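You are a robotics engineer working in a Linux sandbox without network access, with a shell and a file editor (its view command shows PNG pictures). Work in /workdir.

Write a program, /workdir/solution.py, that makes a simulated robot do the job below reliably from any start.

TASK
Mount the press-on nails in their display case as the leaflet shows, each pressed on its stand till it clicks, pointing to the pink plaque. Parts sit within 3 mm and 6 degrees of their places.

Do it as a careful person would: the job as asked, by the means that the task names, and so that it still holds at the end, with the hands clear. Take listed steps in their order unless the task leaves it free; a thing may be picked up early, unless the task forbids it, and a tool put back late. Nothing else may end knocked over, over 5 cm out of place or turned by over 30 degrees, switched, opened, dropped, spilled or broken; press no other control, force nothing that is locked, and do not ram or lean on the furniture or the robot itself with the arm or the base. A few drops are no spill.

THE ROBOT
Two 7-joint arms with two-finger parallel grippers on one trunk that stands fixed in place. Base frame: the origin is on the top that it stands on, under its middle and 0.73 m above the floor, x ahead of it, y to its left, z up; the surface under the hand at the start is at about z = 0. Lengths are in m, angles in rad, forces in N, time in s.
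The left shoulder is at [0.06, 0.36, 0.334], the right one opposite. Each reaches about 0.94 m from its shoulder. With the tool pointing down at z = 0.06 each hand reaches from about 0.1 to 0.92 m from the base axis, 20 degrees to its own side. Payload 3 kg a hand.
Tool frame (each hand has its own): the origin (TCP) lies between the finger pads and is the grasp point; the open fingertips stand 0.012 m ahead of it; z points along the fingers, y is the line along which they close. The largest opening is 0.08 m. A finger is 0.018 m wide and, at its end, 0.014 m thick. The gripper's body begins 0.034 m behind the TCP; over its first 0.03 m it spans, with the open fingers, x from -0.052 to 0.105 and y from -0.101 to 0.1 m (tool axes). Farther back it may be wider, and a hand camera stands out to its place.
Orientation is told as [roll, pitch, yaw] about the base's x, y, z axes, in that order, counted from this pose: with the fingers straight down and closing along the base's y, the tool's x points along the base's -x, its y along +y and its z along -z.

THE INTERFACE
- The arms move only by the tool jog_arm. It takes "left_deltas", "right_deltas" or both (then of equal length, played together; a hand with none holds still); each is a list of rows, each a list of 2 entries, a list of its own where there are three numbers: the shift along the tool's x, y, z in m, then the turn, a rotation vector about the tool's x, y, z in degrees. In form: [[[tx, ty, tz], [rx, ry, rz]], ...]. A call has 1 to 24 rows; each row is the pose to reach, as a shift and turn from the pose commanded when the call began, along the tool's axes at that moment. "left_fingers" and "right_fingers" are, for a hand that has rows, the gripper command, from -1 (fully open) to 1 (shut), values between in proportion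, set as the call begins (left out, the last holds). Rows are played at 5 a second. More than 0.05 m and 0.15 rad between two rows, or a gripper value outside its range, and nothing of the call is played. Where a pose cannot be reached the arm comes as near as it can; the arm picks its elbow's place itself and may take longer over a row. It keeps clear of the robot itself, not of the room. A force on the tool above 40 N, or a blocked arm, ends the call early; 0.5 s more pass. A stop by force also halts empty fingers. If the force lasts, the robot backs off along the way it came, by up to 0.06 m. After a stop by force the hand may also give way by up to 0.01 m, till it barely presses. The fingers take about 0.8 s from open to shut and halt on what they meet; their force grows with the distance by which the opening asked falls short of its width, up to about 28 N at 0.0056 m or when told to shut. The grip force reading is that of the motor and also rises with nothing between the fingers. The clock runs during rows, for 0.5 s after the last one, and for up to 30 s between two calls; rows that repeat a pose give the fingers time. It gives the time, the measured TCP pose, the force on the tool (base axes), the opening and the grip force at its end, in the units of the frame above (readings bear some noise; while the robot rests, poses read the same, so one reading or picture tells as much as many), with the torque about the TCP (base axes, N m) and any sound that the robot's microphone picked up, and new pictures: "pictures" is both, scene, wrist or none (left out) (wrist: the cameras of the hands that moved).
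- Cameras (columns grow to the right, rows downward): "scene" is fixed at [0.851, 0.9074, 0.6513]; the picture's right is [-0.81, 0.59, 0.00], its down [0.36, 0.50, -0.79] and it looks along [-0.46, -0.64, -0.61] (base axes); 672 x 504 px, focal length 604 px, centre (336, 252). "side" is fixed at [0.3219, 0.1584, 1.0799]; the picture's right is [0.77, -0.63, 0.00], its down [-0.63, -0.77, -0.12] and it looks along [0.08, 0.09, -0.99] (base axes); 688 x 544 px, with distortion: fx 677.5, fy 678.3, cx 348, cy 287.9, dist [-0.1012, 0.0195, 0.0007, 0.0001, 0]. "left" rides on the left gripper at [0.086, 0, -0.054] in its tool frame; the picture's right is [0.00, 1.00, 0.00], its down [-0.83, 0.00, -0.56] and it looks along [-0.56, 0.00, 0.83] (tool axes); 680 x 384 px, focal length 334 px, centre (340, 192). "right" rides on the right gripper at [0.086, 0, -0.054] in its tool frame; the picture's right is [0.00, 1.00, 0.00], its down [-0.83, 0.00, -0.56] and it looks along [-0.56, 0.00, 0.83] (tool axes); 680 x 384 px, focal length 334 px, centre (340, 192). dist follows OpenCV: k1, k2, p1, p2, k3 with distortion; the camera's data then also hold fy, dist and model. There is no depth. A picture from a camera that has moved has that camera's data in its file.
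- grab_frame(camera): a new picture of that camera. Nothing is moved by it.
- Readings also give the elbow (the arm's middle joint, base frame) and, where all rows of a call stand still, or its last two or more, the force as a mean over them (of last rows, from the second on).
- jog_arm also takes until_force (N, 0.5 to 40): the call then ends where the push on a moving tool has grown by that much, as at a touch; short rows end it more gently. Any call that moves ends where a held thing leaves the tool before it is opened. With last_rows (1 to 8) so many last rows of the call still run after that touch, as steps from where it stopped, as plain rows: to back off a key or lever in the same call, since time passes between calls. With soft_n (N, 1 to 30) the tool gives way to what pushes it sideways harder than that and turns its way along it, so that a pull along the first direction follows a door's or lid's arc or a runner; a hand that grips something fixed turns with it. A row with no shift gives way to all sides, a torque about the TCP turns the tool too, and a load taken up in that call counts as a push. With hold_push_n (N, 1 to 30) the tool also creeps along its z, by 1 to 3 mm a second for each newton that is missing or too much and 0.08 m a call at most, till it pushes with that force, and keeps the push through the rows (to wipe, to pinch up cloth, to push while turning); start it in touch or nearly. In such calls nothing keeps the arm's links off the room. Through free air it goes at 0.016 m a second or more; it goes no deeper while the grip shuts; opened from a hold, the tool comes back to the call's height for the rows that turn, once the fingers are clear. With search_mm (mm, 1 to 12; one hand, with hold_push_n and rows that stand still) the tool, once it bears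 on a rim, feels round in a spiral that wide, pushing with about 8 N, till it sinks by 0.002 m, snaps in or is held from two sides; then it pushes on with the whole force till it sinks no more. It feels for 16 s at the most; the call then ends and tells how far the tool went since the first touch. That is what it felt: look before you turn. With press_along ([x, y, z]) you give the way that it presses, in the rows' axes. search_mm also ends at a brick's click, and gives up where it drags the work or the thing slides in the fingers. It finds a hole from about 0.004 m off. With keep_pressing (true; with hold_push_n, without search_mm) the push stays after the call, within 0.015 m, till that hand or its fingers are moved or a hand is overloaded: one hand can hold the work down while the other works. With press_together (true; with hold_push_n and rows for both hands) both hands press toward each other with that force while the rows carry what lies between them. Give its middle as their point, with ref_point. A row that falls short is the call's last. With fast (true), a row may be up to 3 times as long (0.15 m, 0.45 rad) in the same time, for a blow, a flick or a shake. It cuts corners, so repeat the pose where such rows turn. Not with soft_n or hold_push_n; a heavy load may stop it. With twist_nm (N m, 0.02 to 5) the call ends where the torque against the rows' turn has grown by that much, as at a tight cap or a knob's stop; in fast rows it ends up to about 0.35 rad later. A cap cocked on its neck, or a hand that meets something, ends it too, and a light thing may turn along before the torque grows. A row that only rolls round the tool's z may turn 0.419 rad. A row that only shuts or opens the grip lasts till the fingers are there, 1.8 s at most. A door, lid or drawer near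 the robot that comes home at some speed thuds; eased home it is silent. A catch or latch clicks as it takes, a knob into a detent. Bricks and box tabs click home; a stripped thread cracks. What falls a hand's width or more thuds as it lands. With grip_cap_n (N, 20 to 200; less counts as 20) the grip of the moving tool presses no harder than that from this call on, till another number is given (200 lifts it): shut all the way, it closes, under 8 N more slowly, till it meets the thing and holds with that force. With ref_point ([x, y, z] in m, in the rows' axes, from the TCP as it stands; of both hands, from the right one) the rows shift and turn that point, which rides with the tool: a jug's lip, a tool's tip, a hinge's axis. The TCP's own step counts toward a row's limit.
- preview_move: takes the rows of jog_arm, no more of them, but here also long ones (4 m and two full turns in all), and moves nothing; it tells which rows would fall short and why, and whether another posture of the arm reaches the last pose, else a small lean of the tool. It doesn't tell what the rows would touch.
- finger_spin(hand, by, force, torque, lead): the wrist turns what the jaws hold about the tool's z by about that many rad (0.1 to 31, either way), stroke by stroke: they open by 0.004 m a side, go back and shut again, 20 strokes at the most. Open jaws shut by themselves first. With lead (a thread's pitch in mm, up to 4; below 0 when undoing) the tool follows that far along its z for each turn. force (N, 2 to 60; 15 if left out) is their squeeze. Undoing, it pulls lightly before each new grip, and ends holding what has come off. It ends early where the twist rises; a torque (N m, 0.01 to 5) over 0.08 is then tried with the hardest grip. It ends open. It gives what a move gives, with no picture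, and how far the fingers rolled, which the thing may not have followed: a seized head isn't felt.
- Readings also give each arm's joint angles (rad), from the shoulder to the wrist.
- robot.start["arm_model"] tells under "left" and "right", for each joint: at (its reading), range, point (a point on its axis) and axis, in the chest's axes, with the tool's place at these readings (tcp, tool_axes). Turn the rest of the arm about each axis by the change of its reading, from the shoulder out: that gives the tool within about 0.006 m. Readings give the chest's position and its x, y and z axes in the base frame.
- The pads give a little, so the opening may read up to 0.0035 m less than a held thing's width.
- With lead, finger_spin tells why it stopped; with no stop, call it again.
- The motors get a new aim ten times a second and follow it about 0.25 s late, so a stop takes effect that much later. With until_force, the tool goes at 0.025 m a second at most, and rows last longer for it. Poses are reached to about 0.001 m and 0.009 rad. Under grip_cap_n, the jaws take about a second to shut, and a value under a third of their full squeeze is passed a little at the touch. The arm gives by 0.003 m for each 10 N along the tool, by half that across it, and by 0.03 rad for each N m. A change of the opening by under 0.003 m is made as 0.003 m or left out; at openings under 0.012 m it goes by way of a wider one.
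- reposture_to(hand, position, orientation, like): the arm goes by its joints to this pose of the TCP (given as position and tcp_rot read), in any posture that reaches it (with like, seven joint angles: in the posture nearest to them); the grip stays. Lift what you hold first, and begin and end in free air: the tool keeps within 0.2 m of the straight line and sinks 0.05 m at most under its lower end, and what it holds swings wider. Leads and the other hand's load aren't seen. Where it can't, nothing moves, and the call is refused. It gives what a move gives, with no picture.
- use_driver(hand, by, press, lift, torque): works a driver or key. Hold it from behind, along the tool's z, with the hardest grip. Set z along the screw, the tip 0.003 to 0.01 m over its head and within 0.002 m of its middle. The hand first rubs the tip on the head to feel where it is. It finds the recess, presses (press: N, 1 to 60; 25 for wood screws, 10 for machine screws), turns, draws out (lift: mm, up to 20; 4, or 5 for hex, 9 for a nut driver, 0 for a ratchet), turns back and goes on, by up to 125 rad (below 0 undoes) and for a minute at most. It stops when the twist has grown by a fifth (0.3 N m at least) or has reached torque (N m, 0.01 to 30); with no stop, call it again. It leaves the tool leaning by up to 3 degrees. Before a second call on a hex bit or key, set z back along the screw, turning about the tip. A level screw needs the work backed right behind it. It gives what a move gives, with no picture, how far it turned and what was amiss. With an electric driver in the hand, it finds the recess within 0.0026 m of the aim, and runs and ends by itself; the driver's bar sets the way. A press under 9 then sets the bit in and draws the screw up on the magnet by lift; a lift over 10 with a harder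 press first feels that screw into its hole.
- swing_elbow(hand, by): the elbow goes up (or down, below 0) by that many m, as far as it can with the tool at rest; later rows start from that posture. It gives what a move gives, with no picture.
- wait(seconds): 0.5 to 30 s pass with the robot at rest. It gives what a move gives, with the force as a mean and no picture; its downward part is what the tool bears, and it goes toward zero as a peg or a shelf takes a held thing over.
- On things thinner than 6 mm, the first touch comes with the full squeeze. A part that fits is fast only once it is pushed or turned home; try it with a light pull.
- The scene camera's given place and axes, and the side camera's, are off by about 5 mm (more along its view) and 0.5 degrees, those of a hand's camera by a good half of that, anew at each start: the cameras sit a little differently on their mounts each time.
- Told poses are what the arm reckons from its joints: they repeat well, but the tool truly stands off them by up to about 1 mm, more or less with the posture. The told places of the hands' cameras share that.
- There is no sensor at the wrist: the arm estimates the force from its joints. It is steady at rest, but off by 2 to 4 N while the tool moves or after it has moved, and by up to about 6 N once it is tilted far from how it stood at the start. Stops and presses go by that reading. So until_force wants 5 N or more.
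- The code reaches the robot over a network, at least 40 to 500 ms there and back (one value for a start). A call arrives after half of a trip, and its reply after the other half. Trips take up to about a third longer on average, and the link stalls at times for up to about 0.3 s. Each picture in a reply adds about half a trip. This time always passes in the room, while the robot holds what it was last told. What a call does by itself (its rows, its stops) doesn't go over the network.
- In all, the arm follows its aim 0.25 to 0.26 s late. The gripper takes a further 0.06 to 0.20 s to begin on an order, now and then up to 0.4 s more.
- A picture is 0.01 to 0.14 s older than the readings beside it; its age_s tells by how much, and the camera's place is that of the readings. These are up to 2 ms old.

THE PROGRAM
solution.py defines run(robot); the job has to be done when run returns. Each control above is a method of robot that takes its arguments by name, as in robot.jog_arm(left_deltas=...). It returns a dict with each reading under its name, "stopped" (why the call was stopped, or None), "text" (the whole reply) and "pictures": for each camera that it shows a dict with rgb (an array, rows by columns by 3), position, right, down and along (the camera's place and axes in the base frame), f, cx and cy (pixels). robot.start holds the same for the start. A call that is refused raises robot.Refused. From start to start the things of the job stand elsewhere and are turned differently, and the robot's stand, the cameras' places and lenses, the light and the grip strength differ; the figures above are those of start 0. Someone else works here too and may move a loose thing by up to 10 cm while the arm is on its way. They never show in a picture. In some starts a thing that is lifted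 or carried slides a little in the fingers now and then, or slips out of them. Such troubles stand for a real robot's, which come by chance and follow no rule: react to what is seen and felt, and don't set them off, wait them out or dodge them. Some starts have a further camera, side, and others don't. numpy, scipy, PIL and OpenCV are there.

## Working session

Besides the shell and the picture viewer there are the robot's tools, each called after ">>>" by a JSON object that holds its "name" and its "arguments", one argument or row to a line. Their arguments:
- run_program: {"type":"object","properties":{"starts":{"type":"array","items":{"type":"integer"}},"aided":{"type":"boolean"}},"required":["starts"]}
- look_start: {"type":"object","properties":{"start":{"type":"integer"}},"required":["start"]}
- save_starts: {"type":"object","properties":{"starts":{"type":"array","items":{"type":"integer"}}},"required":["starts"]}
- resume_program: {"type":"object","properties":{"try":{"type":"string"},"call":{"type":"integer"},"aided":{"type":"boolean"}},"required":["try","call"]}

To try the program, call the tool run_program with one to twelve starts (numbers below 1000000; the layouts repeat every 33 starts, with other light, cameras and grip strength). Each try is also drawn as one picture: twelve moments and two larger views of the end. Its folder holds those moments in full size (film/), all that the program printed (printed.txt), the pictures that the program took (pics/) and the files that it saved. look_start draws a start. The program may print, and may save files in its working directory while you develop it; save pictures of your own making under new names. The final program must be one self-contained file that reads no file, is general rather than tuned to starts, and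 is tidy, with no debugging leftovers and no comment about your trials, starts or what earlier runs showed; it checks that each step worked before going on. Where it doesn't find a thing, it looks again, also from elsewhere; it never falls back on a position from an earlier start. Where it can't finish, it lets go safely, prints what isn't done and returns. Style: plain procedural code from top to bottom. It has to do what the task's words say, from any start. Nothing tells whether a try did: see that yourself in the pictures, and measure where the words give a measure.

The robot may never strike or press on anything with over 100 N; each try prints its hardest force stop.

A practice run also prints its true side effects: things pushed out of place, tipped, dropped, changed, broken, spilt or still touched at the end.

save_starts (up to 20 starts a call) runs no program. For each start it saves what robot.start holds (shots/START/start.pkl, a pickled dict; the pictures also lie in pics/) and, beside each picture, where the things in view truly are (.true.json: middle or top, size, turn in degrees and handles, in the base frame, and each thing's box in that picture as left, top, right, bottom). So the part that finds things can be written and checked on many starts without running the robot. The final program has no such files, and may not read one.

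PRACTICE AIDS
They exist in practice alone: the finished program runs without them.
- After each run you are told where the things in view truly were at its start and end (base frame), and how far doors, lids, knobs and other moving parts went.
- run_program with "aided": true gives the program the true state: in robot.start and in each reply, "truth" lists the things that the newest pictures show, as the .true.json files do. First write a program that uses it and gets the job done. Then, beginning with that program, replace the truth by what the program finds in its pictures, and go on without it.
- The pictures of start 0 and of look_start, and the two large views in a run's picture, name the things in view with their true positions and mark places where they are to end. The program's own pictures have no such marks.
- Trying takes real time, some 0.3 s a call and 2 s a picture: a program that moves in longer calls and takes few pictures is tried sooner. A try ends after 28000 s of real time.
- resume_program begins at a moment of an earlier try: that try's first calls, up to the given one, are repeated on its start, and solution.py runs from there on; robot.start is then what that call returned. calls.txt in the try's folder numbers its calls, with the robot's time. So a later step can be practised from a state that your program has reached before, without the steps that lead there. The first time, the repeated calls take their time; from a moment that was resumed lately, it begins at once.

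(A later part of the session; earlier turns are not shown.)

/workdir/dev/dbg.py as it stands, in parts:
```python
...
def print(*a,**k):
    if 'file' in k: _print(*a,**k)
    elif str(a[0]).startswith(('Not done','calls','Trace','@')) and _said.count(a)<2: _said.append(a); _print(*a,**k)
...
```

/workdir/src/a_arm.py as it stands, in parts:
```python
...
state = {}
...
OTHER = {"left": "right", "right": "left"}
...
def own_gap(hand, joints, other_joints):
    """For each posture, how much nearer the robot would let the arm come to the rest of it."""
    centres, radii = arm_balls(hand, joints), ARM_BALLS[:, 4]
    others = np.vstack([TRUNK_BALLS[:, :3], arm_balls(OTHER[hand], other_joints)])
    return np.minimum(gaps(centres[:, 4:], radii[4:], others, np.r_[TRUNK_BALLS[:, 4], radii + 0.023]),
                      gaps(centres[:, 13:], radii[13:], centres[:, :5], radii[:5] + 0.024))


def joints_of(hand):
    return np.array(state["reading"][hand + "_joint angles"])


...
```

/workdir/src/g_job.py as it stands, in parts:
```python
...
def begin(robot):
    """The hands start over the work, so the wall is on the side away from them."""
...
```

View /workdir/runs/077_start841/film.png

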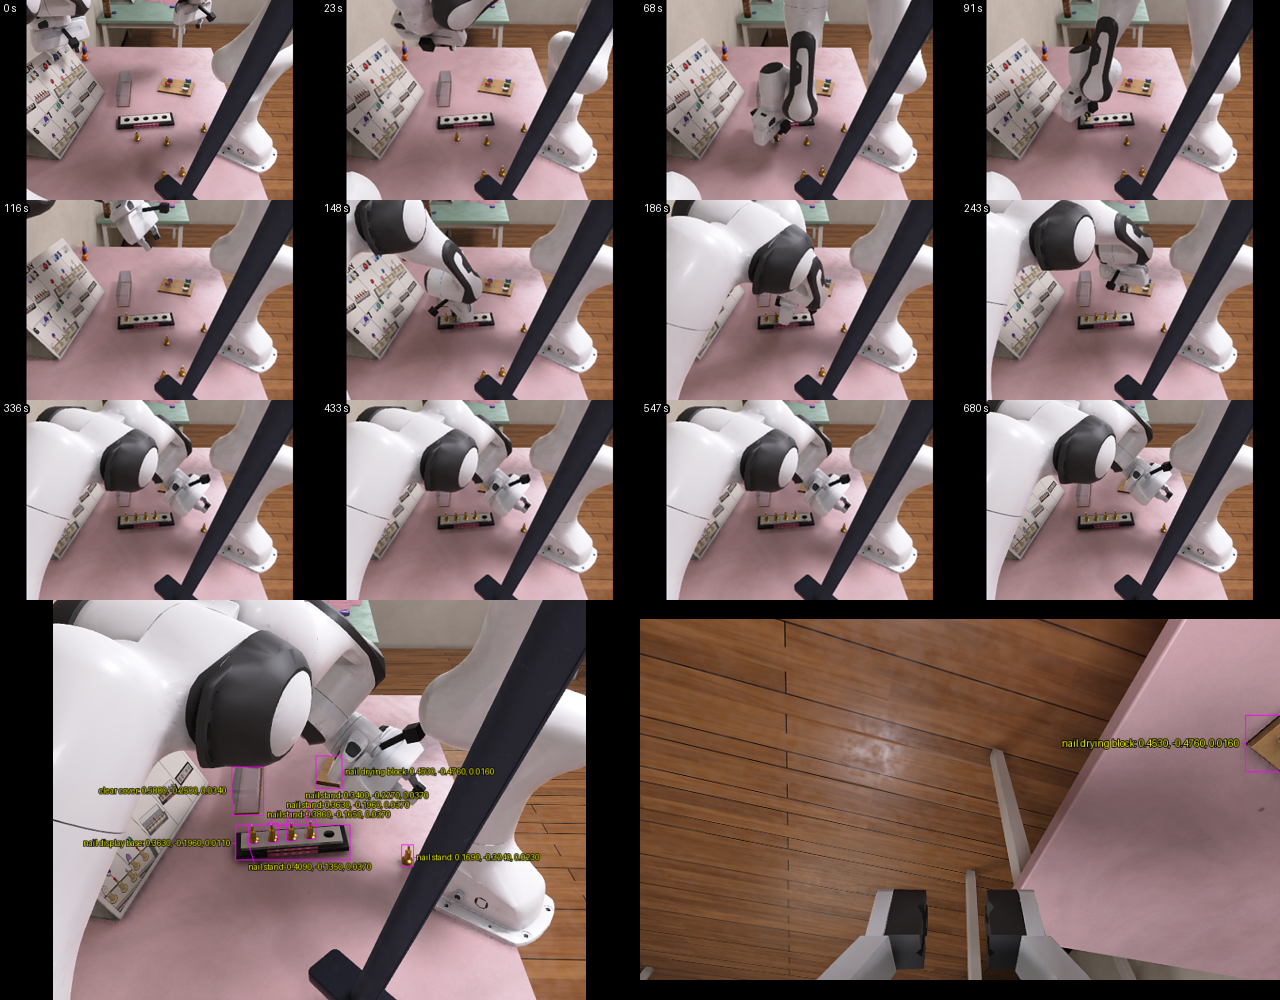

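```bash
cd /workdir; cat src/a_arm.py
```

```text
"""Mounts the press-on nails in their display case: five stands, five nails, then the cover."""
import collections
import itertools
import math

import cv2
import numpy as np
from scipy.sparse.csgraph import dijkstra
from scipy.spatial.transform import Rotation

state = {}


class Trouble(Exception):
    """A step didn't go as it should."""


# ---------------------------------------------------------------- poses, as 4 x 4 matrices

def turn(axis, angle):
    """Rotation matrices about a coordinate axis."""
    cos, sin = np.cos(angle), np.sin(angle)
    i, j = (axis + 1) % 3, (axis + 2) % 3
    matrix = np.zeros(np.shape(angle) + (3, 3))
    matrix[..., axis, axis] = 1
    matrix[..., i, i] = matrix[..., j, j] = cos
    matrix[..., j, i] = sin
    matrix[..., i, j] = -sin
    return matrix


def pose_from(place, axes):
    pose = np.eye(4)
    pose[:3, :3], pose[:3, 3] = axes, place
    return pose


def at(x=0.0, y=0.0, z=0.0, yaw=0.0, pitch=0.0, roll=0.0):
    return pose_from((x, y, z), turn(2, yaw) @ turn(1, pitch) @ turn(0, roll))


def nudge(change):
    """The pose for a shift and a rotation vector."""
    return pose_from(change[:3], Rotation.from_rotvec(change[3:]).as_matrix())


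def between(start, end):
    """The shift and rotation vector from one pose to another, in the axes of the first."""
    change = inverse(start) @ end
    return np.r_[change[:3, 3], Rotation.from_matrix(change[:3, :3]).as_rotvec()]


def inverse(pose):
    return pose_from(-pose[:3, 3] @ pose[:3, :3], pose[:3, :3].T)


def placed(pose, points):
    return np.asarray(points) @ pose[:3, :3].T + pose[:3, 3]


def yaw_of(pose):
    return math.atan2(-pose[0, 1], pose[1, 1]) if abs(pose[2, 1]) < 0.99 else math.atan2(pose[1, 0], pose[0, 0])


def apart(first, second):
    """The distance between two poses, seen from above."""
    return np.linalg.norm(first[:2, 3] - second[:2, 3])


def difference(first, second):
    """How far one pose is from another; a turn counts as the shift of a point 0.05 m away."""
    return np.linalg.norm(between(first, second) * (1, 1, 1, 0.05, 0.05, 0.05))


def turned(pose, count):
    """A pose at several turns about the upright line through it."""
    return [pose_from(pose[:3, 3], turn(2, 2 * math.pi * index / count) @ pose[:3, :3]) for index in range(count)]


def wrap(angle):
    return (angle + math.pi) % (2 * math.pi) - math.pi


# ---------------------------------------------------------------- the robot

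SIDE = {"left": 1, "right": -1}
OTHER = {"left": "right", "right": "left"}
LOW = np.array([-2.862, -1.728, -2.862, 0.105, -2.862, -0.576, -3.648])
HIGH = np.array([2.862, 1.728, 2.862, 3.037, 2.862, 3.124, 2.077])
UPPER_ARM = np.array([0.0825, 0, 0.316])
FOREARM = np.array([-0.0825, 0, 0.384])
WRIST = np.array([-0.088, 0, 0.2072])
DOWNWARD = at(pitch=math.pi)
CAMERA = at(0.0864, 0, -0.0538, pitch=-0.597) @ at(yaw=math.pi / 2)

# Balls that fill an arm: link, place in the link's axes, radius.
ARM_BALLS = np.array(
    [[0, 0, 0.073, 0.014, 0.059], [0, 0, -0.06, 0, 0.055], [0, 0.01, 0, -0.08, 0.068], [1, 0, 0, 0.08, 0.065],
     [1, 0, 0, 0.16, 0.058], [2, -0.065, 0, -0.08, 0.058], [2, 0, 0.05, 0, 0.06], [2, 0, -0.05, 0, 0.06],
     [3, -0.05, 0, 0.06, 0.06], [3, -0.0825, 0, 0.12, 0.058], [3, -0.0825, 0, 0.18, 0.058],
     [4, 0, 0.06, -0.15, 0.04], [4, 0, 0.085, -0.08, 0.036], [4, 0, 0.08, 0.003, 0.047], [4, 0, 0, 0, 0.053],
     [5, -0.045, 0, 0, 0.048], [5, -0.087, 0, -0.031, 0.044], [5, -0.087, 0, 0.02, 0.045],
     [6, 0, 0, -0.125, 0.046], [6, 0, 0.06, -0.125, 0.031], [6, -0.034, 0, -0.051, 0.02],
     [6, -0.034, 0, -0.075, 0.02], [6, 0.086, 0, -0.065, 0.024]]
    + [[6, 0, y, -0.072, 0.031] for y in np.linspace(-0.071, 0.071, 5)]
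    + [[6, 0, y, -0.052, 0.018] for y in np.linspace(-0.083, 0.083, 7)])
# Balls that fill the arms' feet and the mast between them: place, radius, and how far off the robot keeps its arms.
TRUNK_BALLS = np.array(
    [[x, 0.36 * side, *rest] for side in (1, -1) for x, *rest in
     ((0.06, 0.03, 0.075, 0.108), (0.06, 0.085, 0.068, 0.108), (0.06, 0.14, 0.06, 0.107), (0.06, 0.2, 0.06, 0.082),
      (-0.02, 0.04, 0.09, 0.11))]
    + [[0.02 - 0.2 * z, 0, z, 0.015, 0.022] for z in np.arange(0.1, 1.1, 0.035)])
# Circles that cover the ground under the feet of the arms and the mast: place, radius.
FEET = np.array([[0, 0, 0.042]] + [[x, y * side, radius] for side in (1, -1) for x, y, radius in
                                   ((0.06, 0.36, 0.075), (-0.02, 0.36, 0.09), (0.052, 0.295, 0.03))])


def shoulder(hand):
    return np.array([0.06, 0.36 * SIDE[hand], 0.334])


def link_frames(hand, joints):
    """Origin and axes of the seven links; the last is the tool."""
    axes = [np.eye(3)]
    for i in range(7):
        angle = joints[..., i]
        axes.append(axes[-1] @ (turn(1, angle) if i % 2 else turn(2, -SIDE[hand] * angle)))
    root = shoulder(hand) + 0 * axes[1][..., 0]
    elbow = root + axes[3] @ UPPER_ARM
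    wrist = elbow + axes[4] @ FOREARM
    return list(zip([root, root, elbow, elbow, wrist, wrist, wrist + axes[6] @ WRIST], axes[1:]))


def postures(hand, tool):
    """The joint angles that give this tool pose, for many angles of the last joint."""
    sign = -SIDE[hand]
    q7 = np.arange(LOW[6] + 0.03, HIGH[6], 0.05)
    sixth = tool[:3, :3] @ turn(2, -sign * q7)
    span = tool[:3, 3] - sixth @ WRIST - shoulder(hand)
    a, b = np.linalg.norm(UPPER_ARM), np.linalg.norm(FOREARM)
    bend = math.atan2(UPPER_ARM[0], UPPER_ARM[2]) - math.atan2(FOREARM[0], FOREARM[2])
    with np.errstate(invalid="ignore"):
        q4 = bend + np.arccos(((span ** 2).sum(1) - a * a - b * b) / (2 * a * b))
        span4 = turn(1, -q4) @ UPPER_ARM + FOREARM
        span6 = np.einsum("nij,ni->nj", sixth, span)
        twist = np.arcsin(-span6[:, 1] / span4[:, 0])
    found = []
    for q5 in (twist, math.pi - twist):
        q6 = np.arctan2(span4[:, 0] * np.cos(q5), span4[:, 2]) - np.arctan2(span6[:, 0], span6[:, 2])
        third = sixth @ turn(1, -q6) @ turn(2, -q5) @ turn(1, -q4)
        for s in (1, -1):
            q1 = np.arctan2(s * third[:, 1, 2], s * third[:, 0, 2])
            q2 = s * np.arccos(np.clip(third[:, 2, 2], -1, 1))
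            q3 = np.arctan2(s * third[:, 2, 1], -s * third[:, 2, 0])
            found.append(np.stack([sign * q1, q2, sign * q3, q4, sign * q5, q6, q7], 1))
    middle = (LOW + HIGH) / 2
    joints = middle + wrap(np.concatenate(found) - middle)
    return joints[((joints > LOW) & (joints < HIGH)).all(1)]


def lowered(hand, joints, depth):
    """The postures to which a jog straight down leads, as it turns the joints no more than it has to."""
    for _ in range(4):
        frames = link_frames(hand, joints)
        axes = np.stack([own[..., 1] if i % 2 else -SIDE[hand] * own[..., 2] for i, (_, own) in enumerate(frames)], 1)
        levers = frames[6][0][:, None] - np.stack([frames[i][0] for i in (0, 0, 0, 3, 4, 5, 6)], 1)
        motion = np.concatenate([np.cross(axes, levers), axes], -1)
        upward = (motion @ np.linalg.inv(motion.swapaxes(1, 2) @ motion + 1e-6 * np.eye(6)))[..., 2]
        joints = joints - upward * depth / 4
    return joints


def arm_balls(hand, joints):
    """Where the arm's balls are; the left arm mirrors the right one up to the hand."""
    centres = []
    for link, (origin, axes) in enumerate(link_frames(hand, joints)):
        own = ARM_BALLS[ARM_BALLS[:, 0] == link, 1:4] * (1, 1 if link == 6 else -SIDE[hand], 1)
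        centres.append(origin[..., None, :] + own @ axes.swapaxes(-1, -2))
    return np.concatenate(centres, -2)


def gaps(centres, radii, others, other_radii):
    """For each posture, the smallest gap between two sets of balls."""
    squares = ((centres ** 2).sum(-1)[..., None] + (others ** 2).sum(-1)[..., None, :]
               - 2 * centres @ others.swapaxes(-1, -2))
    return (np.sqrt(np.abs(squares)) - radii[:, None] - other_radii).min((-1, -2))


def own_gap(hand, joints, other_joints):
    """For each posture, how much nearer the robot would let the arm come to the rest of it."""
    centres, radii = arm_balls(hand, joints), ARM_BALLS[:, 4]
    others = np.vstack([TRUNK_BALLS[:, :3], arm_balls(OTHER[hand], other_joints)])
    return np.minimum(gaps(centres[:, 4:], radii[4:], others, np.r_[TRUNK_BALLS[:, 4], radii + 0.023]),
                      gaps(centres[:, 13:], radii[13:], centres[:, :5], radii[:5] + 0.024))


def joints_of(hand):
    return np.array(state["reading"][hand + "_joint angles"])


def tool_of(hand):
    roll, pitch, yaw = state["reading"][hand + "_tcp_rot"]
    return at(*state["reading"][hand + "_position"], yaw, pitch, roll) @ DOWNWARD


def width_of(hand):
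    return state["reading"][hand + "_width"]
```

```bash
cd /workdir; sed -n 1,215p src/c_plan.py; cat dev/build.py; cat dev/ed.py; ls dev src | head -150 | tr '\n' ' '
```

```text
# ---------------------------------------------------------------- choosing postures

HOVER = at(z=0.09)
HAND_BALLS = ARM_BALLS[ARM_BALLS[:, 0] == 6, 1:]


def finger_balls(opening):
    return np.array([[0, side * (opening / 2 + out), z, radius] for side in (1, -1)
                     for out, z, radius in ((0.007, 0.004, 0.008), (0.007, -0.005, 0.008), (0.013, -0.018, 0.012))])


def ball_gap(tools, balls, planes):
    """How far some balls that ride with the tool stay from these solids, over all the poses."""
    return min((distance_to(planes, placed(tool, balls[:, :3])) - balls[:, 3]).min() for tool in tools)


def room_gap(hand, joints, planes):
    """For each posture, how far the arm stays from the room."""
    centres = arm_balls(hand, joints)[:, 3:]
    return (np.minimum(distance_to(planes, centres), centres[..., 2]) - ARM_BALLS[3:, 4]).min(1)


def rest_posture(hand):
    """Folded out of the other arm's way."""
    if hand == state["near"]:
        return np.array([-1.3, -0.1, 0, 2.3, 0, 0.95, -0.8])
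    return np.array([0.15, -0.95, 0, 2.85, 0, 1.25, -0.6])


def awkwardness(hand, joints, planes, least_slack):
    """For each posture, how awkward it is; endless if it can't be used."""
    slack = np.minimum(joints - LOW, HIGH - joints).min(1)
    own, room = own_gap(hand, joints, rest_posture(OTHER[hand])), room_gap(hand, joints, planes)
    cost = (4 * np.maximum(0.25 - slack, 0) + 40 * np.maximum(0.035 - own, 0) + 900 * np.maximum(0.011 - own, 0)
            + 60 * np.maximum(0.015 - room, 0) + 0.5 * np.maximum(np.abs(joints[:, 4]) - 0.8, 0)
            + 0.3 * np.abs(joints[:, 2]) + 3 * np.maximum(0.8 - joints[:, 3], 0)
            + 4 * (np.abs(joints[:, 4]) > 2) * (joints[:, 3] > 2.75))
    return np.where((slack > least_slack) & (own > -0.004) & (room > 0.003) & (joints[:, 3] > 0.62), cost, np.inf)


def usable_postures(hand, tool, planes):
    """The postures in which the arm can be sent to a tool pose, and what each costs."""
    joints = postures(hand, tool)
    slack = np.minimum(joints - LOW, HIGH - joints).min(1)
    joints = joints[(joints[:, 0] > -1.9) & (np.abs(joints[:, 2]) < 1.5) & (slack > 0.14)]
    cost = awkwardness(hand, joints, planes, 0.14) if len(joints) else np.zeros(0)
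    cost += 12 * sum(other == hand and apart(pose, tool) < 0.02 and np.trace(pose[:3, :3].T @ tool[:3, :3]) > 2.985
                     for other, pose in state["failed"])
    return joints[cost < np.inf], cost[cost < np.inf]


def reach(hand, tool, planes, opening):
    """The cost of working at a pose, and the posture from which to go down to it."""
    way = [at(z=rise) @ tool for rise in (0, 0.03, 0.06)]
    fingers = ball_gap(way, finger_balls(opening), planes)
    if fingers < 0.0005 or ball_gap(way, HAND_BALLS, planes) < 0.003:
        return np.inf, None
    high, high_cost = usable_postures(hand, HOVER @ tool, planes)
    if not len(high):
        return np.inf, None
    low = lowered(hand, high, HOVER[2, 3])
    cost = awkwardness(hand, low, planes, 0.05) + 0.5 * high_cost + 4 * np.maximum(np.abs(low - high).max(1) - 0.3, 0)
    cost += 60 * max(0.008 - fingers, 0) + 1000 * max(0.003 - fingers, 0)
    return cost.min(), high[cost.argmin()] if cost.min() < np.inf else None


def finger_drop(tool):
    """How far the fingertips reach below the tool's origin."""
    return -(box(0.017, 0, 0, 0.0123) @ tool[2, :3]).min()


def tips_at(point, yaw, lean, gap=0.0007):
    """The tool's pose with the fingertips down to a point; if it leans, their ends pass it by this gap."""
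    tool = at(*point, yaw, lean) @ DOWNWARD @ at(lean and math.copysign(0.0085, lean) - gap / lean, 0, -0.0123)
    tool[2, 3] = point[2] + finger_drop(tool)
    return tool


def width_across(name):
    """The width of a thing where it is gripped."""
    if name in NAILS:
        return 2 * points_of(name)[:, 0].max()
    return {"stand": 0.012, "cover": 0.054, "base": 0.0695, "rack": 0.004}[name.split()[0]]


def by_ends(name, hold):
    """Whether a hold has a nail's two ends between the fingers."""
    return name in NAILS and abs(hold[1, 1]) > 0.95


def holds(name, pose, planes):
    """The ways to hold a resting thing: what each costs, the tool's pose in the thing's axes, the opening before."""
    if name in NAILS and not is_perched(pose):
        return lying_nail_holds(name, pose, planes)
    lengthwise, spare, leans = pose[:3, 0], 0.022, (0, 0.25, -0.2)
    if name in NAILS:
        grips, lengthwise, spare = [(0, at(0, 0.002, -0.003))], pose[:3, 1], 0.008
        leans = (0, 0.15, -0.15, 0.3, -0.3, 0.45, -0.42, 0.6)
    elif name in STANDS and is_upright(pose):
        grips = [(0, at(z=0.021)), (2, at(z=0.027)), (4, at(z=0.031))]
        leans = (0, 0.25, -0.25, 0.5, -0.45, 0.75, -0.7, 0.9, 1, 1.1)
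    elif name in STANDS:
        grips, lengthwise, spare = [(0, at(z=0.0225))], pose[:3, 2], 0.012
        leans = (-0.42, -0.3, -0.15, 0, 0.3, 0.6)
    elif name == "cover":
        upper = at(0, 0.022 * pose[2, 1], 0.034 + 0.018 * pose[2, 2])
        grips = [(30 * abs(x), at(x) @ upper) for x in (0, -0.03, 0.03, -0.06, 0.06, -0.09, 0.09)]
        leans += (0.5, -0.45, 0.75, 1)
        spare += 0.004 * is_on_side(pose)
    elif name == "base":
        grips = [(10 * abs(x), at(x, 0, 0.009)) for x in (0, -0.05, 0.05, -0.09, 0.09)]
        leans += (0.5, -0.45)
    else:
        grips, lengthwise, spare = [(0, rib @ at(z=-0.007)) for rib in free_ribs()], pose[:3, 1], 0.013
    found, opening = [], min(width_across(name) + spare, 0.08)
    itself = bounds(placed(pose, points_of(name)), yaw_of(pose))[None]
    for extra, grip in grips:
        point = (pose @ grip)[:3, 3]
        for yaw in math.atan2(lengthwise[1], lengthwise[0]) + np.array([0, math.pi]):
            floor = max(floor_under(placed(at(*point, yaw), (0, side * opening / 2, 0)), planes) for side in (1, -1))
            for lean in leans if floor < point[2] + 0.002 else ():
                tool = at(*point, yaw, lean) @ DOWNWARD @ at(z=-0.004)
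                tool[2, 3] = max(tool[2, 3], floor + finger_drop(tool) + 0.001)
                if name != "cover" or ball_gap([tool], HAND_BALLS, itself) > 0.003:
                    found.append((extra + 3 * abs(lean), inverse(pose) @ tool, opening))
    return found


def lying_nail_holds(name, pose, planes):
    """A nail on its back is taken by its sides; face up, these lie on the ground, so its ends are better."""
    tips = floor_under(pose[:3, 3], planes) + 0.0013
    sides, ends = (*placed(pose, (0, 0.002, 0))[:2], tips), (*pose[:2, 3], tips)
    ways = [(4 * is_upright(pose), sides, yaw, width_across(name) + 0.008) for yaw in (math.pi / 2, -math.pi / 2)]
    ways += [(0, ends, yaw, END_OPENING) for yaw in (0, math.pi) if is_upright(pose)]
    leans = (0, 0.15, -0.15, 0.3, -0.3, 0.45) if is_upright(pose) else (0, 0.15, -0.15)
    return [(extra + 6 * abs(lean), inverse(pose) @ tips_at(point, yaw_of(pose) + yaw, lean), opening)
            for extra, point, yaw, opening in ways for lean in leans]


def span(name, pose, yaw, planes):
    """The box round a lying thing along some yaw: least corner (at the fingertips' height), middle, far corner."""
    points = placed(pose, points_of(name)) @ turn(2, yaw)
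    low, middle, high = np.linspace(points.min(0), points.max(0), 3)
    low[2] = max(low[2], floor_under(pose[:3, 3] + (0, 0, 0.003), planes)) + 0.0017
    return low, middle, high


def rough_holds(name, pose, planes):
    """The ways to get a small thing out of a tight spot, gripped from any side; a lying stand also by its foot."""
    best_yaw, found = math.pi / 2 * (name in NAILS and not is_upright(pose)), []
    for yaw in np.arange(0, 6.2, math.pi / 6):
        axes = turn(2, yaw_of(pose) + yaw)
        low, middle, high = span(name, pose, yaw_of(pose) + yaw, planes)
        cost = 2 * abs(math.sin(2 * yaw)) + 4 * abs(math.sin(yaw - best_yaw))
        grips = [(4e4 * shift ** 2, middle[0] + shift, 0) for shift in (0.005, -0.005, 0.009, -0.009)]
        foot = [placed(pose, (0, 0, 0.003)) @ axes[:, 0]] if name in STANDS and abs(math.sin(yaw)) < 0.6 else []
        for along, lean in itertools.product([middle[0]] + foot, (0, 0.3, -0.3, 0.45, -0.45, 0.6)):
            grips.append((3 * abs(lean) + 50 * abs(along - middle[0]), along, lean))
        closed_pads = finger_balls(high[1] - low[1] - 0.005)[1::3]
        for extra, along, lean in grips:
            tool = tips_at(axes @ (along, middle[1], low[2]), yaw_of(pose) + yaw, lean)
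            if ball_gap([at(z=0.015) @ tool], closed_pads, planes) > 0:  # else they could catch under a mounted nail
                found.append((cost + extra, inverse(pose) @ tool, high[1] - low[1] + 0.007))
    return found


def touches(name, pose, planes):
    """The ways to set the shut fingertips, or one of the open ones, on a nail's crest, right over its stand."""
    return [(max(40 * lean, -80 * lean) + abs(math.cos(yaw)) + 30 * abs(aside),
             tips_at((0, 0.0018, 0.0039), yaw, lean, 0.0002) @ at(y=aside), max(2 * abs(aside) - 0.011, 0))
            for yaw in np.arange(0, 6.2, math.pi / 6) for lean in (0, 0.1, -0.1, 0.25, -0.25, 0.45)
            for aside in (0, 0.025, -0.025, 0.045, -0.045)]


def rubs(name, pose, planes):
    """The ways to set the shut fingertips on a lying nail so as to drag it."""
    return [(3 * abs(lean) + 500 * short,
             inverse(pose) @ tips_at(placed(at(*pose[:3, 3], yaw), (short, 0, 0.0035)), yaw, lean), 0)
            for yaw in np.arange(0, 6.2, math.pi / 8) for lean in (0, 0.3, -0.3, 0.45, -0.45, 0.6, 0.8, 1)
            for short in ((0, 0.003) if lean > 0.5 else (0,))]


def shoves(name, pose, planes):
    """The ways to set one fingertip or both behind a lying thing so as to push it, each with the goal it leads to."""
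    beside = min(state["things"]["base"], state["things"]["rack"], key=lambda other: apart(other, pose))
    fingers = [(quarter, 0, 0) for quarter in range(4)] + [(0, 0.008, 0), (2, 0.008, 0)]
    fingers += [(quarter, 0.022, centre) for quarter in (0, 2) for centre in (0.018, -0.018)]
    found = []
    for way in yaw_of(beside) + np.arange(0, 6.2, math.pi / 12):
        axes, (low, middle, high) = turn(2, way), span(name, pose, way, planes)
        path = np.outer(np.linspace(0, 0.075, 11), axes[:, 0])
        lack, feet = crowding(name, (pose[:3, 3] + path) * (1, 1, 0), 0.09), feet_gap(pose[:3, 3] + path)
        for (quarter, opening, centre), lean, aside in itertools.product(
                fingers, (0, 0.3, 0.6, 0.9, 1.1), (0, 0.004, -0.004, 0.008, -0.008)):
            overhang = math.pi / 2 - lean if quarter == 2 and lean else lean * (quarter == 0)
            behind = (0.017 if quarter % 2 else 0.005 if lean else 0.012) + (high[2] - low[2]) * math.tan(overhang)
            point = axes @ (low[0] - behind, middle[1] + centre + aside, low[2])
            tool, balls = tips_at(point, way + quarter * math.pi / 2, lean), finger_balls(opening)
            room = distance_to(planes, placed(tool, balls[:, :3]) + path[:, None]) - balls[:, 3]
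            steps = np.cumprod(room.min(1) > 0.001).sum() - 1
            if steps * 0.0075 > behind + 0.009 and feet[steps] > min(feet[0], 0.06):
                cost = (60 * lack[steps] + 4 * lean + 4 * overhang ** 2 + 6e4 * aside ** 2
                        + 200 * abs(opening - 0.008) + 0.4 * (10 - steps))
                found.append((cost, inverse(pose) @ tool, opening, at(*path[steps]) @ pose))
    return found


def roll_path(pose, way):
    """The shifts by which a fingertip rolls the toppled cover over its lower edge, pressing lightly, and leaves it."""
    tip = np.array((-0.007, 0, 0.054) if is_on_side(pose) else (0, 0, 0.068))
    arc = [turn(1, angle) @ tip * (0.95 + 0.025 * angle ** 2) - tip for angle in np.linspace(0, 1.35, 17)]
    return [at(*turn(2, way) @ point) for point in arc + [arc[-1] + (0.03, 0, 0)]]

# no arguments: the final program (log lines removed); "dbg ...": with logging
import sys,glob,re
text=''.join(open(p).read() for p in sorted(glob.glob('/workdir/src/*.py')))
if 'dbg' not in sys.argv: text=''.join(l for l in text.splitlines(True) if not re.match(r'\s*log\(',l))
open('/workdir/solution.py','w').write(text+''.join(open('/workdir/dev/%s.py'%a).read() for a in sys.argv[1:]))
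def sub(p,old,new):
    s=open(p).read(); assert s.count(old)==1,(p,old,s.count(old)); open(p,'w').write(s.replace(old,new))
def cut(p,a,b,new):
    s=open(p).read(); i=s.index(a); j=s.index(b,i); open(p,'w').write(s[:i]+new+s[j:])
A,B,C,D,E,F,G=['/workdir/src/%s.py'%n for n in 'a_arm b_things c_plan d_move e_see f_find g_job'.split()]
dev: a.png ask.py ask2.py b.png body.py body2.py body3.py body4.py body5.py body6.py build.py col.py cov.py cov2.py cov3.py crop.py cv.py cv1.py cv3.py data.py dbg.py drops.py e2.sh ed.py eg.py en1.py en2.py ev.sh exp2.py exp_body.py exp_capped.py exp_cover.py exp_cover2.py exp_drag.py exp_drop.py exp_drop2.py exp_drop3.py exp_flip.py exp_gap.py exp_hand.py exp_ins.py exp_nail.py exp_ref.py exp_resume.py exp_skip.py exp_slow.py exp_snap.py exp_survey.py exp_sweep.py exp_sweep2.py exp_topple.py fake.py fe.py fs.py fu.py fu2.py fu3.py g1.py g2.py g3.py g4.py g5.py g6.py g7.py g8.py g9.py gp.py gr.py h1.py h10.py h11.py h12.py h2.py h3.py h4.py h5.py h6.py h7.py h8.py h9.py hist.py inhand.py it.py k1.py k2.py k3.py k4.py k5.py k6.py k6all.sh k7.py kin.py lay.png lay.py leafs.py lf.py lg.sh lib0.py lib1.py ln.sh lw1.py m0.png m12.png m18.png m24.png m30.png m6.png mont.py mont2.py nw1.py off.py ortho.py ov.py pa.py plot.py pole.py probe.py ps.py ps2.py pt.py pv.py raw.py rb.py rk.py rv.py s0.png s12.png s24.png sf.py sh1.py sk.py sn.py st.py st1.py st2.py st3.py st4.py summ.py summ.txt sv.py sw.sh t1.py t2.py t3.py t4.py t5.py t6.py t6b.py t7.py 
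```

```bash
cd /workdir; cat dev/dbg.py; cat dev/exp_resume.py; cat dev/exp_ref.py | head -40; cat dev/ln.sh; grep -h -i "refus" runs/0[5-7]*/log.txt 2>/dev/null | sed -E 's/-?[0-9]+\.?[0-9]*/N/g' | cut -c1-260 | sort | uniq -c | sort -rn | head -20
```

```text
# ---- development only
import pickle, time, traceback
TRUE={'nail display base':'base','clear cover':'cover','leaflet':'leaflet','nail drying block':'rack'}
def short(t): return TRUE.get(t['name']) or (t['name'].split()[0] if 'tip' in t['name'] else 'stand' if t['name']=='nail stand' else t['name'])
class Logged:
    def __init__(s,r): s.r=r; s.start=r.start; s.Refused=r.Refused; s.n=0; s.pic=0; s.f=open('log.txt','w'); s.truth=r.start.get('truth') or []; s.views=[]
    def __getattr__(s,name):
        def f(**kw):
            s.n+=1
            a={k:((len(v),np.round(v[-1],4).tolist()) if k.endswith('deltas') else np.round(v,3).tolist() if isinstance(v,(list,float)) else v) for k,v in kw.items() if k not in('hand','orientation')}
            try: r=getattr(s.r,name)(**kw)
            except s.Refused as e:
                print(s.n,name,a,'REFUSED',e,file=s.f,flush=True); raise
            h='left' if 'left' in str(kw) else 'right'
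            extra=[l for l in r['text'].split('\n') if not l.startswith(('left_','left e','left j','right_','right e','right j','chest','time','stops so'))]
            if name=='grab_frame':
                s.pic+=1; print(s.n,'picture',s.pic,h,file=s.f,flush=True)
                if 'truth' in r: s.truth=r['truth']+[t for t in s.truth if t['name'] not in [u['name'] for u in r['truth']]]
                s.views.append(dict(n=s.n,hand=h,reading={k:v for k,v in state['reading'].items() if k not in('pictures','text','truth')},truth=r.get('truth'),**{k:pickle.loads(pickle.dumps(state[k])) for k in state if k not in ('robot','reading','rng')}))
                pickle.dump(s.views,open('views.pkl','wb'))
            else: print(s.n,name,h[0],a,'->',r.get('time'),r.get(h+'_position'),r.get(h+'_tcp_rot'),'F',r.get(h+'_wrist_force'),'w',r.get(h+'_width'),r.get(h+'_joint angles'),[e[:200] for e in extra],file=s.f,flush=True)
            return r
        return f
def fmt(a): return '[%.1f %.1f %.1f mm %.1f %.1f %.1f deg]'%(*a[:3]*1000,*np.degrees(a[3:])) if isinstance(a,np.ndarray) and a.shape==(6,) else np.round(a,4) if isinstance(a,(float,np.ndarray)) else a
def log(*a,error=None):
    a=[fmt(x) for x in a]
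    if error and getattr(state['robot'],'truth',None):
        name,pose=error; pts=placed(pose,points_of(name)); c=pose[:3,3] if name in NAILS else placed(pose,(points_of(name).min(0)+points_of(name).max(0))/2)
        ts=[t for t in state['robot'].truth if short(t)==name.split()[0]]
        if ts:
            t=min(ts,key=lambda t:np.linalg.norm(c-t['centre'])); d=1000*(c-t['centre'])
            a.append('| err %.1f %.1f %.1f yaw %.0f tilt %.0f true tilt %s'%(*d,0 if name in STANDS else math.degrees(wrap(yaw_of(pose)-math.radians(t['yaw']))),math.degrees(math.acos(min(pose[2,2],1))),t.get('tilt')))
    print('#',*a,file=state['robot'].f,flush=True)
_run=run
import builtins; _print=builtins.print
_said=[]
def print(*a,**k):
    if 'file' in k: _print(*a,**k)
    elif str(a[0]).startswith(('Not done','calls','Trace','@')) and _said.count(a)<2: _said.append(a); _print(*a,**k)
def run(robot):
    t=time.time(); c=time.process_time(); r=Logged(robot)
    try: _run(r)
    except Exception: print(traceback.format_exc()[-700:]); print(traceback.format_exc(),file=r.f,flush=True)
    print('calls',r.n,'pics',r.pic,'real %.0f cpu %.0f'%(time.time()-t,time.process_time()-c))

def restore(robot,run,k):
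    """state as at picture k of an earlier run"""
    begin(robot); r=pickle.load(open('/workdir/runs/%s/views.pkl'%run,'rb'))[k-1]
    state.update({'calibrated':{'left','right'},'base arranged':True,'home':dict(r['things'])})
    state.update({x:r[x] for x in r if x not in ('n','hand','reading','truth','aim')})
    side=SIDE[state['near']]; state.update(along=np.array([1,side,0])/2**.5,inward=np.array([1,-side,0])/2**.5)
def true_of(name):
    return [t for t in state['robot'].truth if short(t)==name][0]
def _run(robot):
    begin(robot)
    if abs(joints_of('left')[6]+2.224)<.05: h,b='left',np.array([0.851,0.719,0.397,1.588,0.037,1.28,0.632])
    else: h,b='right',np.array([1.59,-0.122,-0.574,2.753,2.684,-0.433,1.182])
    a=joints_of(h)
    for share in (1,.25,.5,.7,.8,.9,1):
        q=a+(b-a)*share; tool=pose_from(*link_frames(h,q)[6])
        try:
            r=act("reposture_to", hand=h, position=tool[:3, 3].tolist(), like=q.tolist(),orientation=Rotation.from_matrix((tool @ DOWNWARD)[:3, :3]).as_euler("xyz").tolist())
            print(share,'ok',(joints_of(h)-q).round(2),r['stopped'])
        except robot.Refused as e:
            d=between(tool_of(h),tool); r=robot.preview_move(**{h+'_deltas':[[d[:3].tolist(),np.degrees(d[3:]).tolist()]]})
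            print(share,e,'gap %.3f'%own_gap(h,q[None],joints_of(OTHER[h]))[0],r['text'][:300])
#!/bin/bash
# ln.sh run from to : compact log lines
sed -n "$2,$3p" runs/$1/log.txt | grep -v -E "^# (fits|guesses)${V:+|$V}" | sed -E "s/'(left|right)_//g; s/jog_arm/jog/; s/reposture_to/rep/; s/; the commanded pose.*//; s/, /,/g; s/'like': \[[^]]*\]//; s/'position': \[[^]]*\],//; s/ w ([0-9.]+) \[[^]]*\]/ w \1/; s/'?deltas': //; s/,\[[^]]*\]\]\)/)/; s/ -> [0-9.]+//; s/agreement //; s/true tilt/T/; s/ mm / /; s/ deg//; s/stopped in row [0-9]+ \([a-z ]*\): the force on the tool/F/; s/changed by as much as was asked//; s/'until_force'/uf/; s/ \[\]$//" | cut -c1-${W:-150}
    544 N reposture_to {'position': [N, N, N], 'like': [N, N, N, N, N, N, N]} REFUSED it found no way there; nothing moved
```

```bash
cd /workdir; cat > dev/exp_show.py <<'E'
def _run(robot):
    begin(robot); state['near']='right'
    print('@',robot.start['text'][:900])
    h='left'; print('@ gap',own_gap(h,joints_of(h)[None],joints_of(OTHER[h])))
E
python3 dev/build.py dbg exp_show; cat /tmp/t4.py; ls runs/077_start841/pics | tail -4
```

```text
import glob,json,sys
import numpy as np
d='/workdir/runs/'+sys.argv[1]
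fs=sorted(glob.glob(d+'/pics/*.json'),key=lambda f:int(f.split('/')[-1].split('_')[0]))
for f in fs[int(sys.argv[2]):int(sys.argv[3])]:
    j=json.load(open(f)); p=np.array(j['position']); a=np.array(j['along']); dn=np.array(j['down'])
    z=-0.56*dn+0.83*a; x=-0.83*dn-0.56*a; t=p-0.086*x+0.054*z
    print(f.split('/')[-1][:-5],np.round(t,3),'lean %.2f'%np.arccos(min(1,-z[2])),end=' | ')
143_left.json
143_left.png
150_left.json
150_left.png
```

>>> {"name": "resume_program", "arguments": {
  "try": "077_start841",
  "call": 127
}}

```text
start 841: the program ran to its end; ended at 248 s after 0 calls; force stops 0; side effects: none; picture: runs/078_start841/film.png
truly, at the start (base frame, m): nail display base middle [0.363, -0.196, 0.011], turned -127.0 degrees; nail stand middle [0.22, -0.172, 0.023], turned -147.0 degrees; nail stand middle [0.311, -0.107, 0.023], turned -79.0 degrees; nail stand middle [0.123, -0.06, 0.023], turned 92.0 degrees; nail stand middle [0.169, -0.324, 0.023], turned 39.0 degrees; nail stand middle [0.092, -0.114, 0.023], turned -102.0 degrees; clear cover middle [0.588, -0.258, 0.034], turned -41.0 degrees; red nail tip middle [0.475, -0.438, 0.03], turned -59.0 degrees; blue nail tip middle [0.429, -0.537, 0.03], turned -59.0 degrees; white nail tip middle [0.391, -0.467, 0.03], turned 121.0 degrees; purple nail tip middle [0.5, -0.474, 0.03], turned 121.0 degrees; green nail tip middle [0.409, -0.503, 0.031], turned -59.0 degrees; leaflet middle [0.618, 0.033, 0.133], turned -54.0 degrees; nail drying block middle [0.453, -0.476, 0.016], turned -59.0 degrees
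truly, at the end (base frame, m): nail display base middle [0.363, -0.196, 0.011], turned -127.0 degrees; nail stand middle [0.386, -0.165, 0.037], turned 176.0 degrees; nail stand middle [0.409, -0.135, 0.037], turned -89.0 degrees; nail stand middle [0.363, -0.196, 0.037], turned -65.0 degrees; nail stand middle [0.169, -0.324, 0.023], turned 39.0 degrees; nail stand middle [0.34, -0.227, 0.037], turned -19.0 degrees; clear cover middle [0.588, -0.258, 0.034], turned -41.0 degrees; red nail tip middle [0.475, -0.438, 0.03], turned -59.0 degrees; blue nail tip middle [0.429, -0.537, 0.03], turned -59.0 degrees; white nail tip middle [0.391, -0.467, 0.03], turned 121.0 degrees; purple nail tip middle [0.5, -0.474, 0.03], turned 121.0 degrees; green nail tip middle [0.409, -0.503, 0.031], turned -59.0 degrees; nail drying block middle [0.453, -0.476, 0.016], turned -59.0 degrees
@ time: 247.7
left_position: [0.173, -0.3208, 0.1206]
left_tcp_rot: [-0.036, 1.084, 0.213]
left_wrist_force: [3.7, 3.0, 4.3]
left_torque: [0.23, 0.07, 0.39]
left_width: 0.0188
left_grasp_force: 0.0
left_joint angles: [1.309, 0.881, -0.194, 1.454, 1.239, 1.428, 0.778]
left_elbow: [0.1519, 0.079, 0.4731]
left hand out of reach, approached as far as the arm can: row 5 (row 5: the arm would meet the robot's body; short by 0.004 m and 0.035 rad)
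right_position: [0.1933, -0.8378, 0.2895]
right_tcp_rot: [0.007, 0.002, -0.496]
right_wrist_force: [0.1, 0.6, 0.1]
right_torque: [-0.05, 0.13, -0.08]
right_width: 0.0192
right_grasp_force: 0.0
right_joint angles: [-1.225, -0.099, -0.073, 2.3, -0.003, 0.948, -0.799]
right_elbow: [0.0709, -0.4091, 0.6572]
left joints allow a turn about the tool's z of: [0.0, -0.175]
chest position: [0.0001, -0.0, 0.3339]
chest axes: [[1.0, 0.0, 0.0], [0.0, 1.0, 0.0], [0.0
@ gap [0.02453552]
calls 0 pics 0 real 0 cpu 0
```

```bash
cd /workdir; for d in runs/*_start*; do s=${d##*start}; if [ $((s%33)) = 16 ]; then echo "== $d $(wc -l < $d/calls.txt) $(sort $d/printed.txt | uniq -c | head -3 | cut -c1-90 | tr '\n' ';')"; [ -f $d/log.txt ] && grep "^# plan stand" $d/log.txt | cut -c1-60 | tr '\n' ';'; echo; fi; done; sed -n 215,330p src/c_plan.py
```

```text
== runs/028_start16 111       1 calls 116 pics 0 real 241 cpu 3;      1 l (0, 0) 0.0 B y0 R108 g-4(23,12) | B y60 R135 g3(13,16) | - y120 R70 g2(28,13) | ;      1 l (0.06, -0.36) 1.1 - y0 R177 g6(23,7) | B y60 R164 g13(17,39) | X | - y180 R166 g;

== runs/039_start16 809       1 calls 812 pics 163 real 1675 cpu 94;
# plan stand 0 right cost 0.7 lean -0.00;# plan stand 2 left cost 0.9 lean -0.00;# plan stand 1 left cost 2.3 lean -0.25;# plan stand 3 left cost 1.6 lean 0.25;# plan stand 4 left cost 7.8 lean -0.45;# plan stand 4 right cost 8.4 lean 1.00;# plan stand 3 right cost 2.3 lean -0.42;# plan stand 3 left cost 1.0 lean -0.00;# plan stand 4 left cost 1.1 lean -0.00;
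== runs/044_start346 456       1 calls 460 pics 103 real 953 cpu 67;
# plan stand 1 right cost 0.7 lean -0.00;# plan stand 0 left cost 0.9 lean -0.00;# plan stand 3 left cost 1.9 lean -0.25;# plan stand 2 left cost 1.6 lean -0.00;# plan stand 4 left cost 15.6 lean 1.10;
== runs/049_start478 365       1 calls 370 pics 80 real 766 cpu 61;
# plan stand 0 right cost 0.6 lean -0.00;# plan stand 1 left cost 0.9 lean -0.00;# plan stand 2 left cost 1.9 lean -0.25;# plan stand 3 left cost 1.6 lean -0.00;# plan stand 4 left cost 14.5 lean 1.10;
== runs/052_start511 376       1 calls 391 pics 86 real 949 cpu 91;
# plan stand 0 right cost 0.7 lean -0.00;# plan stand 1 left cost 0.9 lean -0.00;# plan stand 2 left cost 2.0 lean -0.25;# plan stand 3 left cost 1.6 lean -0.00;# plan stand 4 left cost 14.4 lean 1.10;# plan stand 4 left cost 13.6 lean 1.10;# plan stand 4 left cost 13.6 lean 1.10;# plan stand 4 left cost 13.7 lean 1.10;# plan stand 4 right cost 15.9 lean 1.10;
== runs/056_start511 428       1 calls 433 pics 101 real 732 cpu 67;
# plan stand 0 right cost 0.7 lean -0.00;# plan stand 1 left cost 0.9 lean -0.00;# plan stand 2 left cost 2.0 lean -0.25;# plan stand 3 left cost 1.6 lean -0.00;# plan stand 4 left cost 14.3 lean 1.10;# plan stand 4 left cost 0.9 lean -0.00;# plan stand 4 left cost 2.4 lean -0.42;# plan stand 4 left cost 1.9 lean -0.25;
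== runs/057_start544 500       1 calls 503 pics 111 real 1095 cpu 77;
# plan stand 0 right cost 0.7 lean -0.00;# plan stand 2 left cost 0.9 lean -0.00;# plan stand 1 left cost 1.9 lean -0.25;# plan stand 3 left cost 1.6 lean -0.00;# plan stand 4 left cost 14.1 lean 1.10;# plan stand 4 left cost 0.9 lean -0.00;
== runs/065_start709 680       2 purple nail: the purple doesn't go in;      1 purple nail: the purple isn't in its place;      1 purple nail: the purple nail sits askew in the fingers;

== runs/070_start742 470       1 calls 473 pics 102 real 948 cpu 62;
# plan stand 0 right cost 0.7 lean -0.00;# plan stand 3 left cost 0.9 lean -0.00;# plan stand 1 left cost 1.9 lean -0.25;# plan stand 2 left cost 1.6 lean -0.00;# plan stand 4 left cost 15.1 lean 1.10;# plan stand 4 left cost 0.9 lean -0.00;
== runs/073_start775 433       1 purple nail: the purple isn't in its place;

== runs/077_start841 162       1 Not done: stand in hole 5, red nail, blue nail, white nail, purple nail, green nai;     35 stand in hole 5: the left hand fell short: out of reach;

== runs/078_start841 127       1 @ gap [0.02453552];      1 @ time: 247.7;      1 calls 0 pics 0 real 0 cpu 0;



def rolls(name, pose, planes):
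    """The ways to set the shut fingertips on the toppled cover, by its rim, each with the goal of their path."""
    found, (inset, leans) = [], (0.012, (0.6, -0.55)) if is_on_side(pose) else (0.001, (0, 0.1, -0.1))
    for way in yaw_of(pose) + np.array([math.pi / 2, -math.pi / 2]):
        axes, (_, middle, (edge, _, height)) = turn(2, way), span(name, pose, way, planes)
        lack = crowding(name, (box(height, 0.2, 0, 0) + (edge + height, middle[1], 0)) @ axes.T, 0.06).max()
        for aside, lean in itertools.product((0, 0.04, -0.04), leans) if axes[:, 0] @ pose[:3, 2] < 0.5 else ():
            tool = at(*axes @ (edge - inset, middle[1] + aside, height), way + math.pi * (lean < 0), lean) @ DOWNWARD
            cost = 100 * lack + 40 * abs(aside) + abs(lean - leans[0])
            found.append((cost, inverse(pose) @ tool @ at(z=-0.012), 0, roll_path(pose, way)[-1] @ pose))
    return found


def alike(name, pose):
    """The poses in which a thing is just as it is in this one."""
    return turned(pose, 1 if not is_upright(pose) else 24 if name in STANDS else 2 if name == "cover" else 1)


def cheapest(hand, poses, hold, planes, opening):
    """Of some poses of a held thing, the handiest: its cost, the posture above it and the pose."""
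    return min(((*reach(hand, pose @ hold, planes, opening), pose) for pose in poses), key=lambda option: option[0])


def obstacles(name, goal, things):
    """The solids for a hand that takes a thing to a goal: neither the thing nor the stand that it goes on."""
    return solids({other: pose for other, pose in things.items()
                   if other != name and (other not in STANDS or name not in NAILS or apart(pose, goal) > 0.005)})


def plan_transfer(name, goals, things, limit=np.inf, manner=holds):
    """The handiest way to take a thing to one of some goals, if there is one that costs less than the limit."""
    planes = obstacles(name, goals[0], things)
    later = obstacles(name, goals[0], without(things, *riders(name)))
    ways = manner(name, things[name], planes)
    if len(alike(name, things[name])) > 1:
        ways = [way for way in ways if way[1][0, 0] < 0]
    options = [(extra + 0.6 * (hand != state["near"]), hand, *way) for hand in SIDE for extra, *way in ways]
    best = {"cost": np.inf, "name": name}
    for extra, hand, hold, opening, *own_goals in sorted(options, key=lambda option: option[0]):
        if extra + 0.3 > min(best["cost"], limit):
            break
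        pick, joints, pose = cheapest(hand, alike(name, things[name]), hold, planes, opening)
        if extra + pick < min(best["cost"], limit):
            put, _, goal = cheapest(hand, own_goals or goals, hold, later, opening - 0.002)
            if extra + pick + put < min(best["cost"], limit):
                best = {"cost": extra + pick + put, "name": name, "hand": hand, "hold": hold, "opening": opening,
                        "joints": joints, "pose": pose, "goal": goal, "manner": manner}
    return best


def plan_meeting(hand, name, hold):
    """Where the two hands can face each other, with a nail's hollow side toward the hand that holds it.

    Gives that hand's posture, the other's posture a little way off, and the other's hold on the nail's ends."""
    planes, other, options = solids(without(state["things"], name)), OTHER[hand], []
    for along, height, slant in itertools.product((0.36, 0.48), (0.17, 0.28), (0, 0.4, 0.8)):
        for spin in np.arange(0.2, 6.2, math.pi / 4):
            nail = (at(*room_point(along, 0.08, height), -SIDE[state["near"]] * slant, roll=SIDE[hand] * math.pi / 2)
                    @ at(yaw=spin))
            giving, giving_cost = usable_postures(hand, nail @ hold, planes)
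            for ends in turned(at(z=0.007) @ DOWNWARD, 2) if len(giving) else ():
                waiting, waiting_cost = usable_postures(other, nail @ ends @ at(z=-0.09), planes)
                taking_cost = usable_postures(other, nail @ ends, planes)[1]
                if len(waiting) and len(taking_cost):
                    options.append((giving_cost.min() + waiting_cost.min() + taking_cost.min() + 5 * height,
                                    giving[giving_cost.argmin()], waiting[waiting_cost.argmin()], ends))
    if not options:
        raise Trouble("the hands can't meet")
    log("meeting cost %.1f" % min(option[0] for option in options))
    return min(options, key=lambda option: option[0])[1:]


def crowding(name, spots, room):
    """What some places lack of this much room for a thing, and of a fair distance from the robot and the edge."""
    feet = np.linalg.norm(spots[:, None, :2] - TRUNK_BALLS[[0, 5, 10], :2], axis=-1).min(1)
    free = distance_to(solids(without(state["things"], name)), spots)
    return (np.maximum(room - free, 0) + np.maximum(0.3 - feet, 0) / 2
            + 3 * np.maximum(TABLE_EDGE + 0.1 - spots @ state["inward"], 0))


def feet_gap(points):
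    """How far each of some points is from the robot's feet, seen from above."""
    return (np.linalg.norm(points[..., None, :2] - FEET[:, :2], axis=-1) - FEET[:, 2]).min(-1)


def clearance(points, planes):
    """How far some points on the table stay from these solids and from the robot's feet."""
    return min(distance_to(planes, points).min(), feet_gap(points).min())


def sweeps(name, pose, planes):
    """The ways to set the cover's end down over a lying thing or behind it, each with the direction to go on in."""
    found = []
    for way, side in itertools.product(np.arange(0, 6.2, math.pi / 24), (1, -1)):
        low, middle, high = span(name, pose, way, planes)
        edge, over = (low if side > 0 else high)[1], (0, 0.5, 1, 1.57) if high[1] - low[1] < 0.04 else ()
        settings = [(low[0] + 0.097, edge + 0.02 * side, angle) for angle in over]
        settings += [(x + 0.097, edge - 0.033 * side, 1.57) for x in (low[0], middle[0] + 0.003)]
        settings += [(high[0] + 0.111, middle[1] + y * side, math.pi) for y in (0.005, 0.022)]
        found += [(at(yaw=way) @ at(x, y), turn(2, way + side * angle)[:, 0]) for x, y, angle in settings]
    return found


def plan_sweep(name):
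    """How to set the cover down by a lying thing, and the pull that takes that to a roomier place."""
    things, pose, options = state["things"], state["things"][name], []
    planes, best = solids(without(things, name, "cover")), {"cost": np.inf}
    rim = np.array([[x, y, 0.005] for x in np.linspace(-0.105, 0.105, 18) for y in (-0.027, 0, 0.027)])
    for start, direction in sweeps(name, pose, planes):
        path = np.outer(np.linspace(0, 0.13, 14), direction)
        lack = crowding(name, (pose[:3, 3] + path) * (1, 1, 0), 0.05)
        swept, outside = placed(start, rim) + path[:, None], (abs(between(start, pose)[:2]) > (0.105, 0.027)).any()
        cost = 200 * lack + 6 * outside + 700 * max(0.014 - feet_gap(swept).min(), 0)
        options += [(cost[steps], start, at(*path[steps])) for steps in (4, 7, 10, 13)
```

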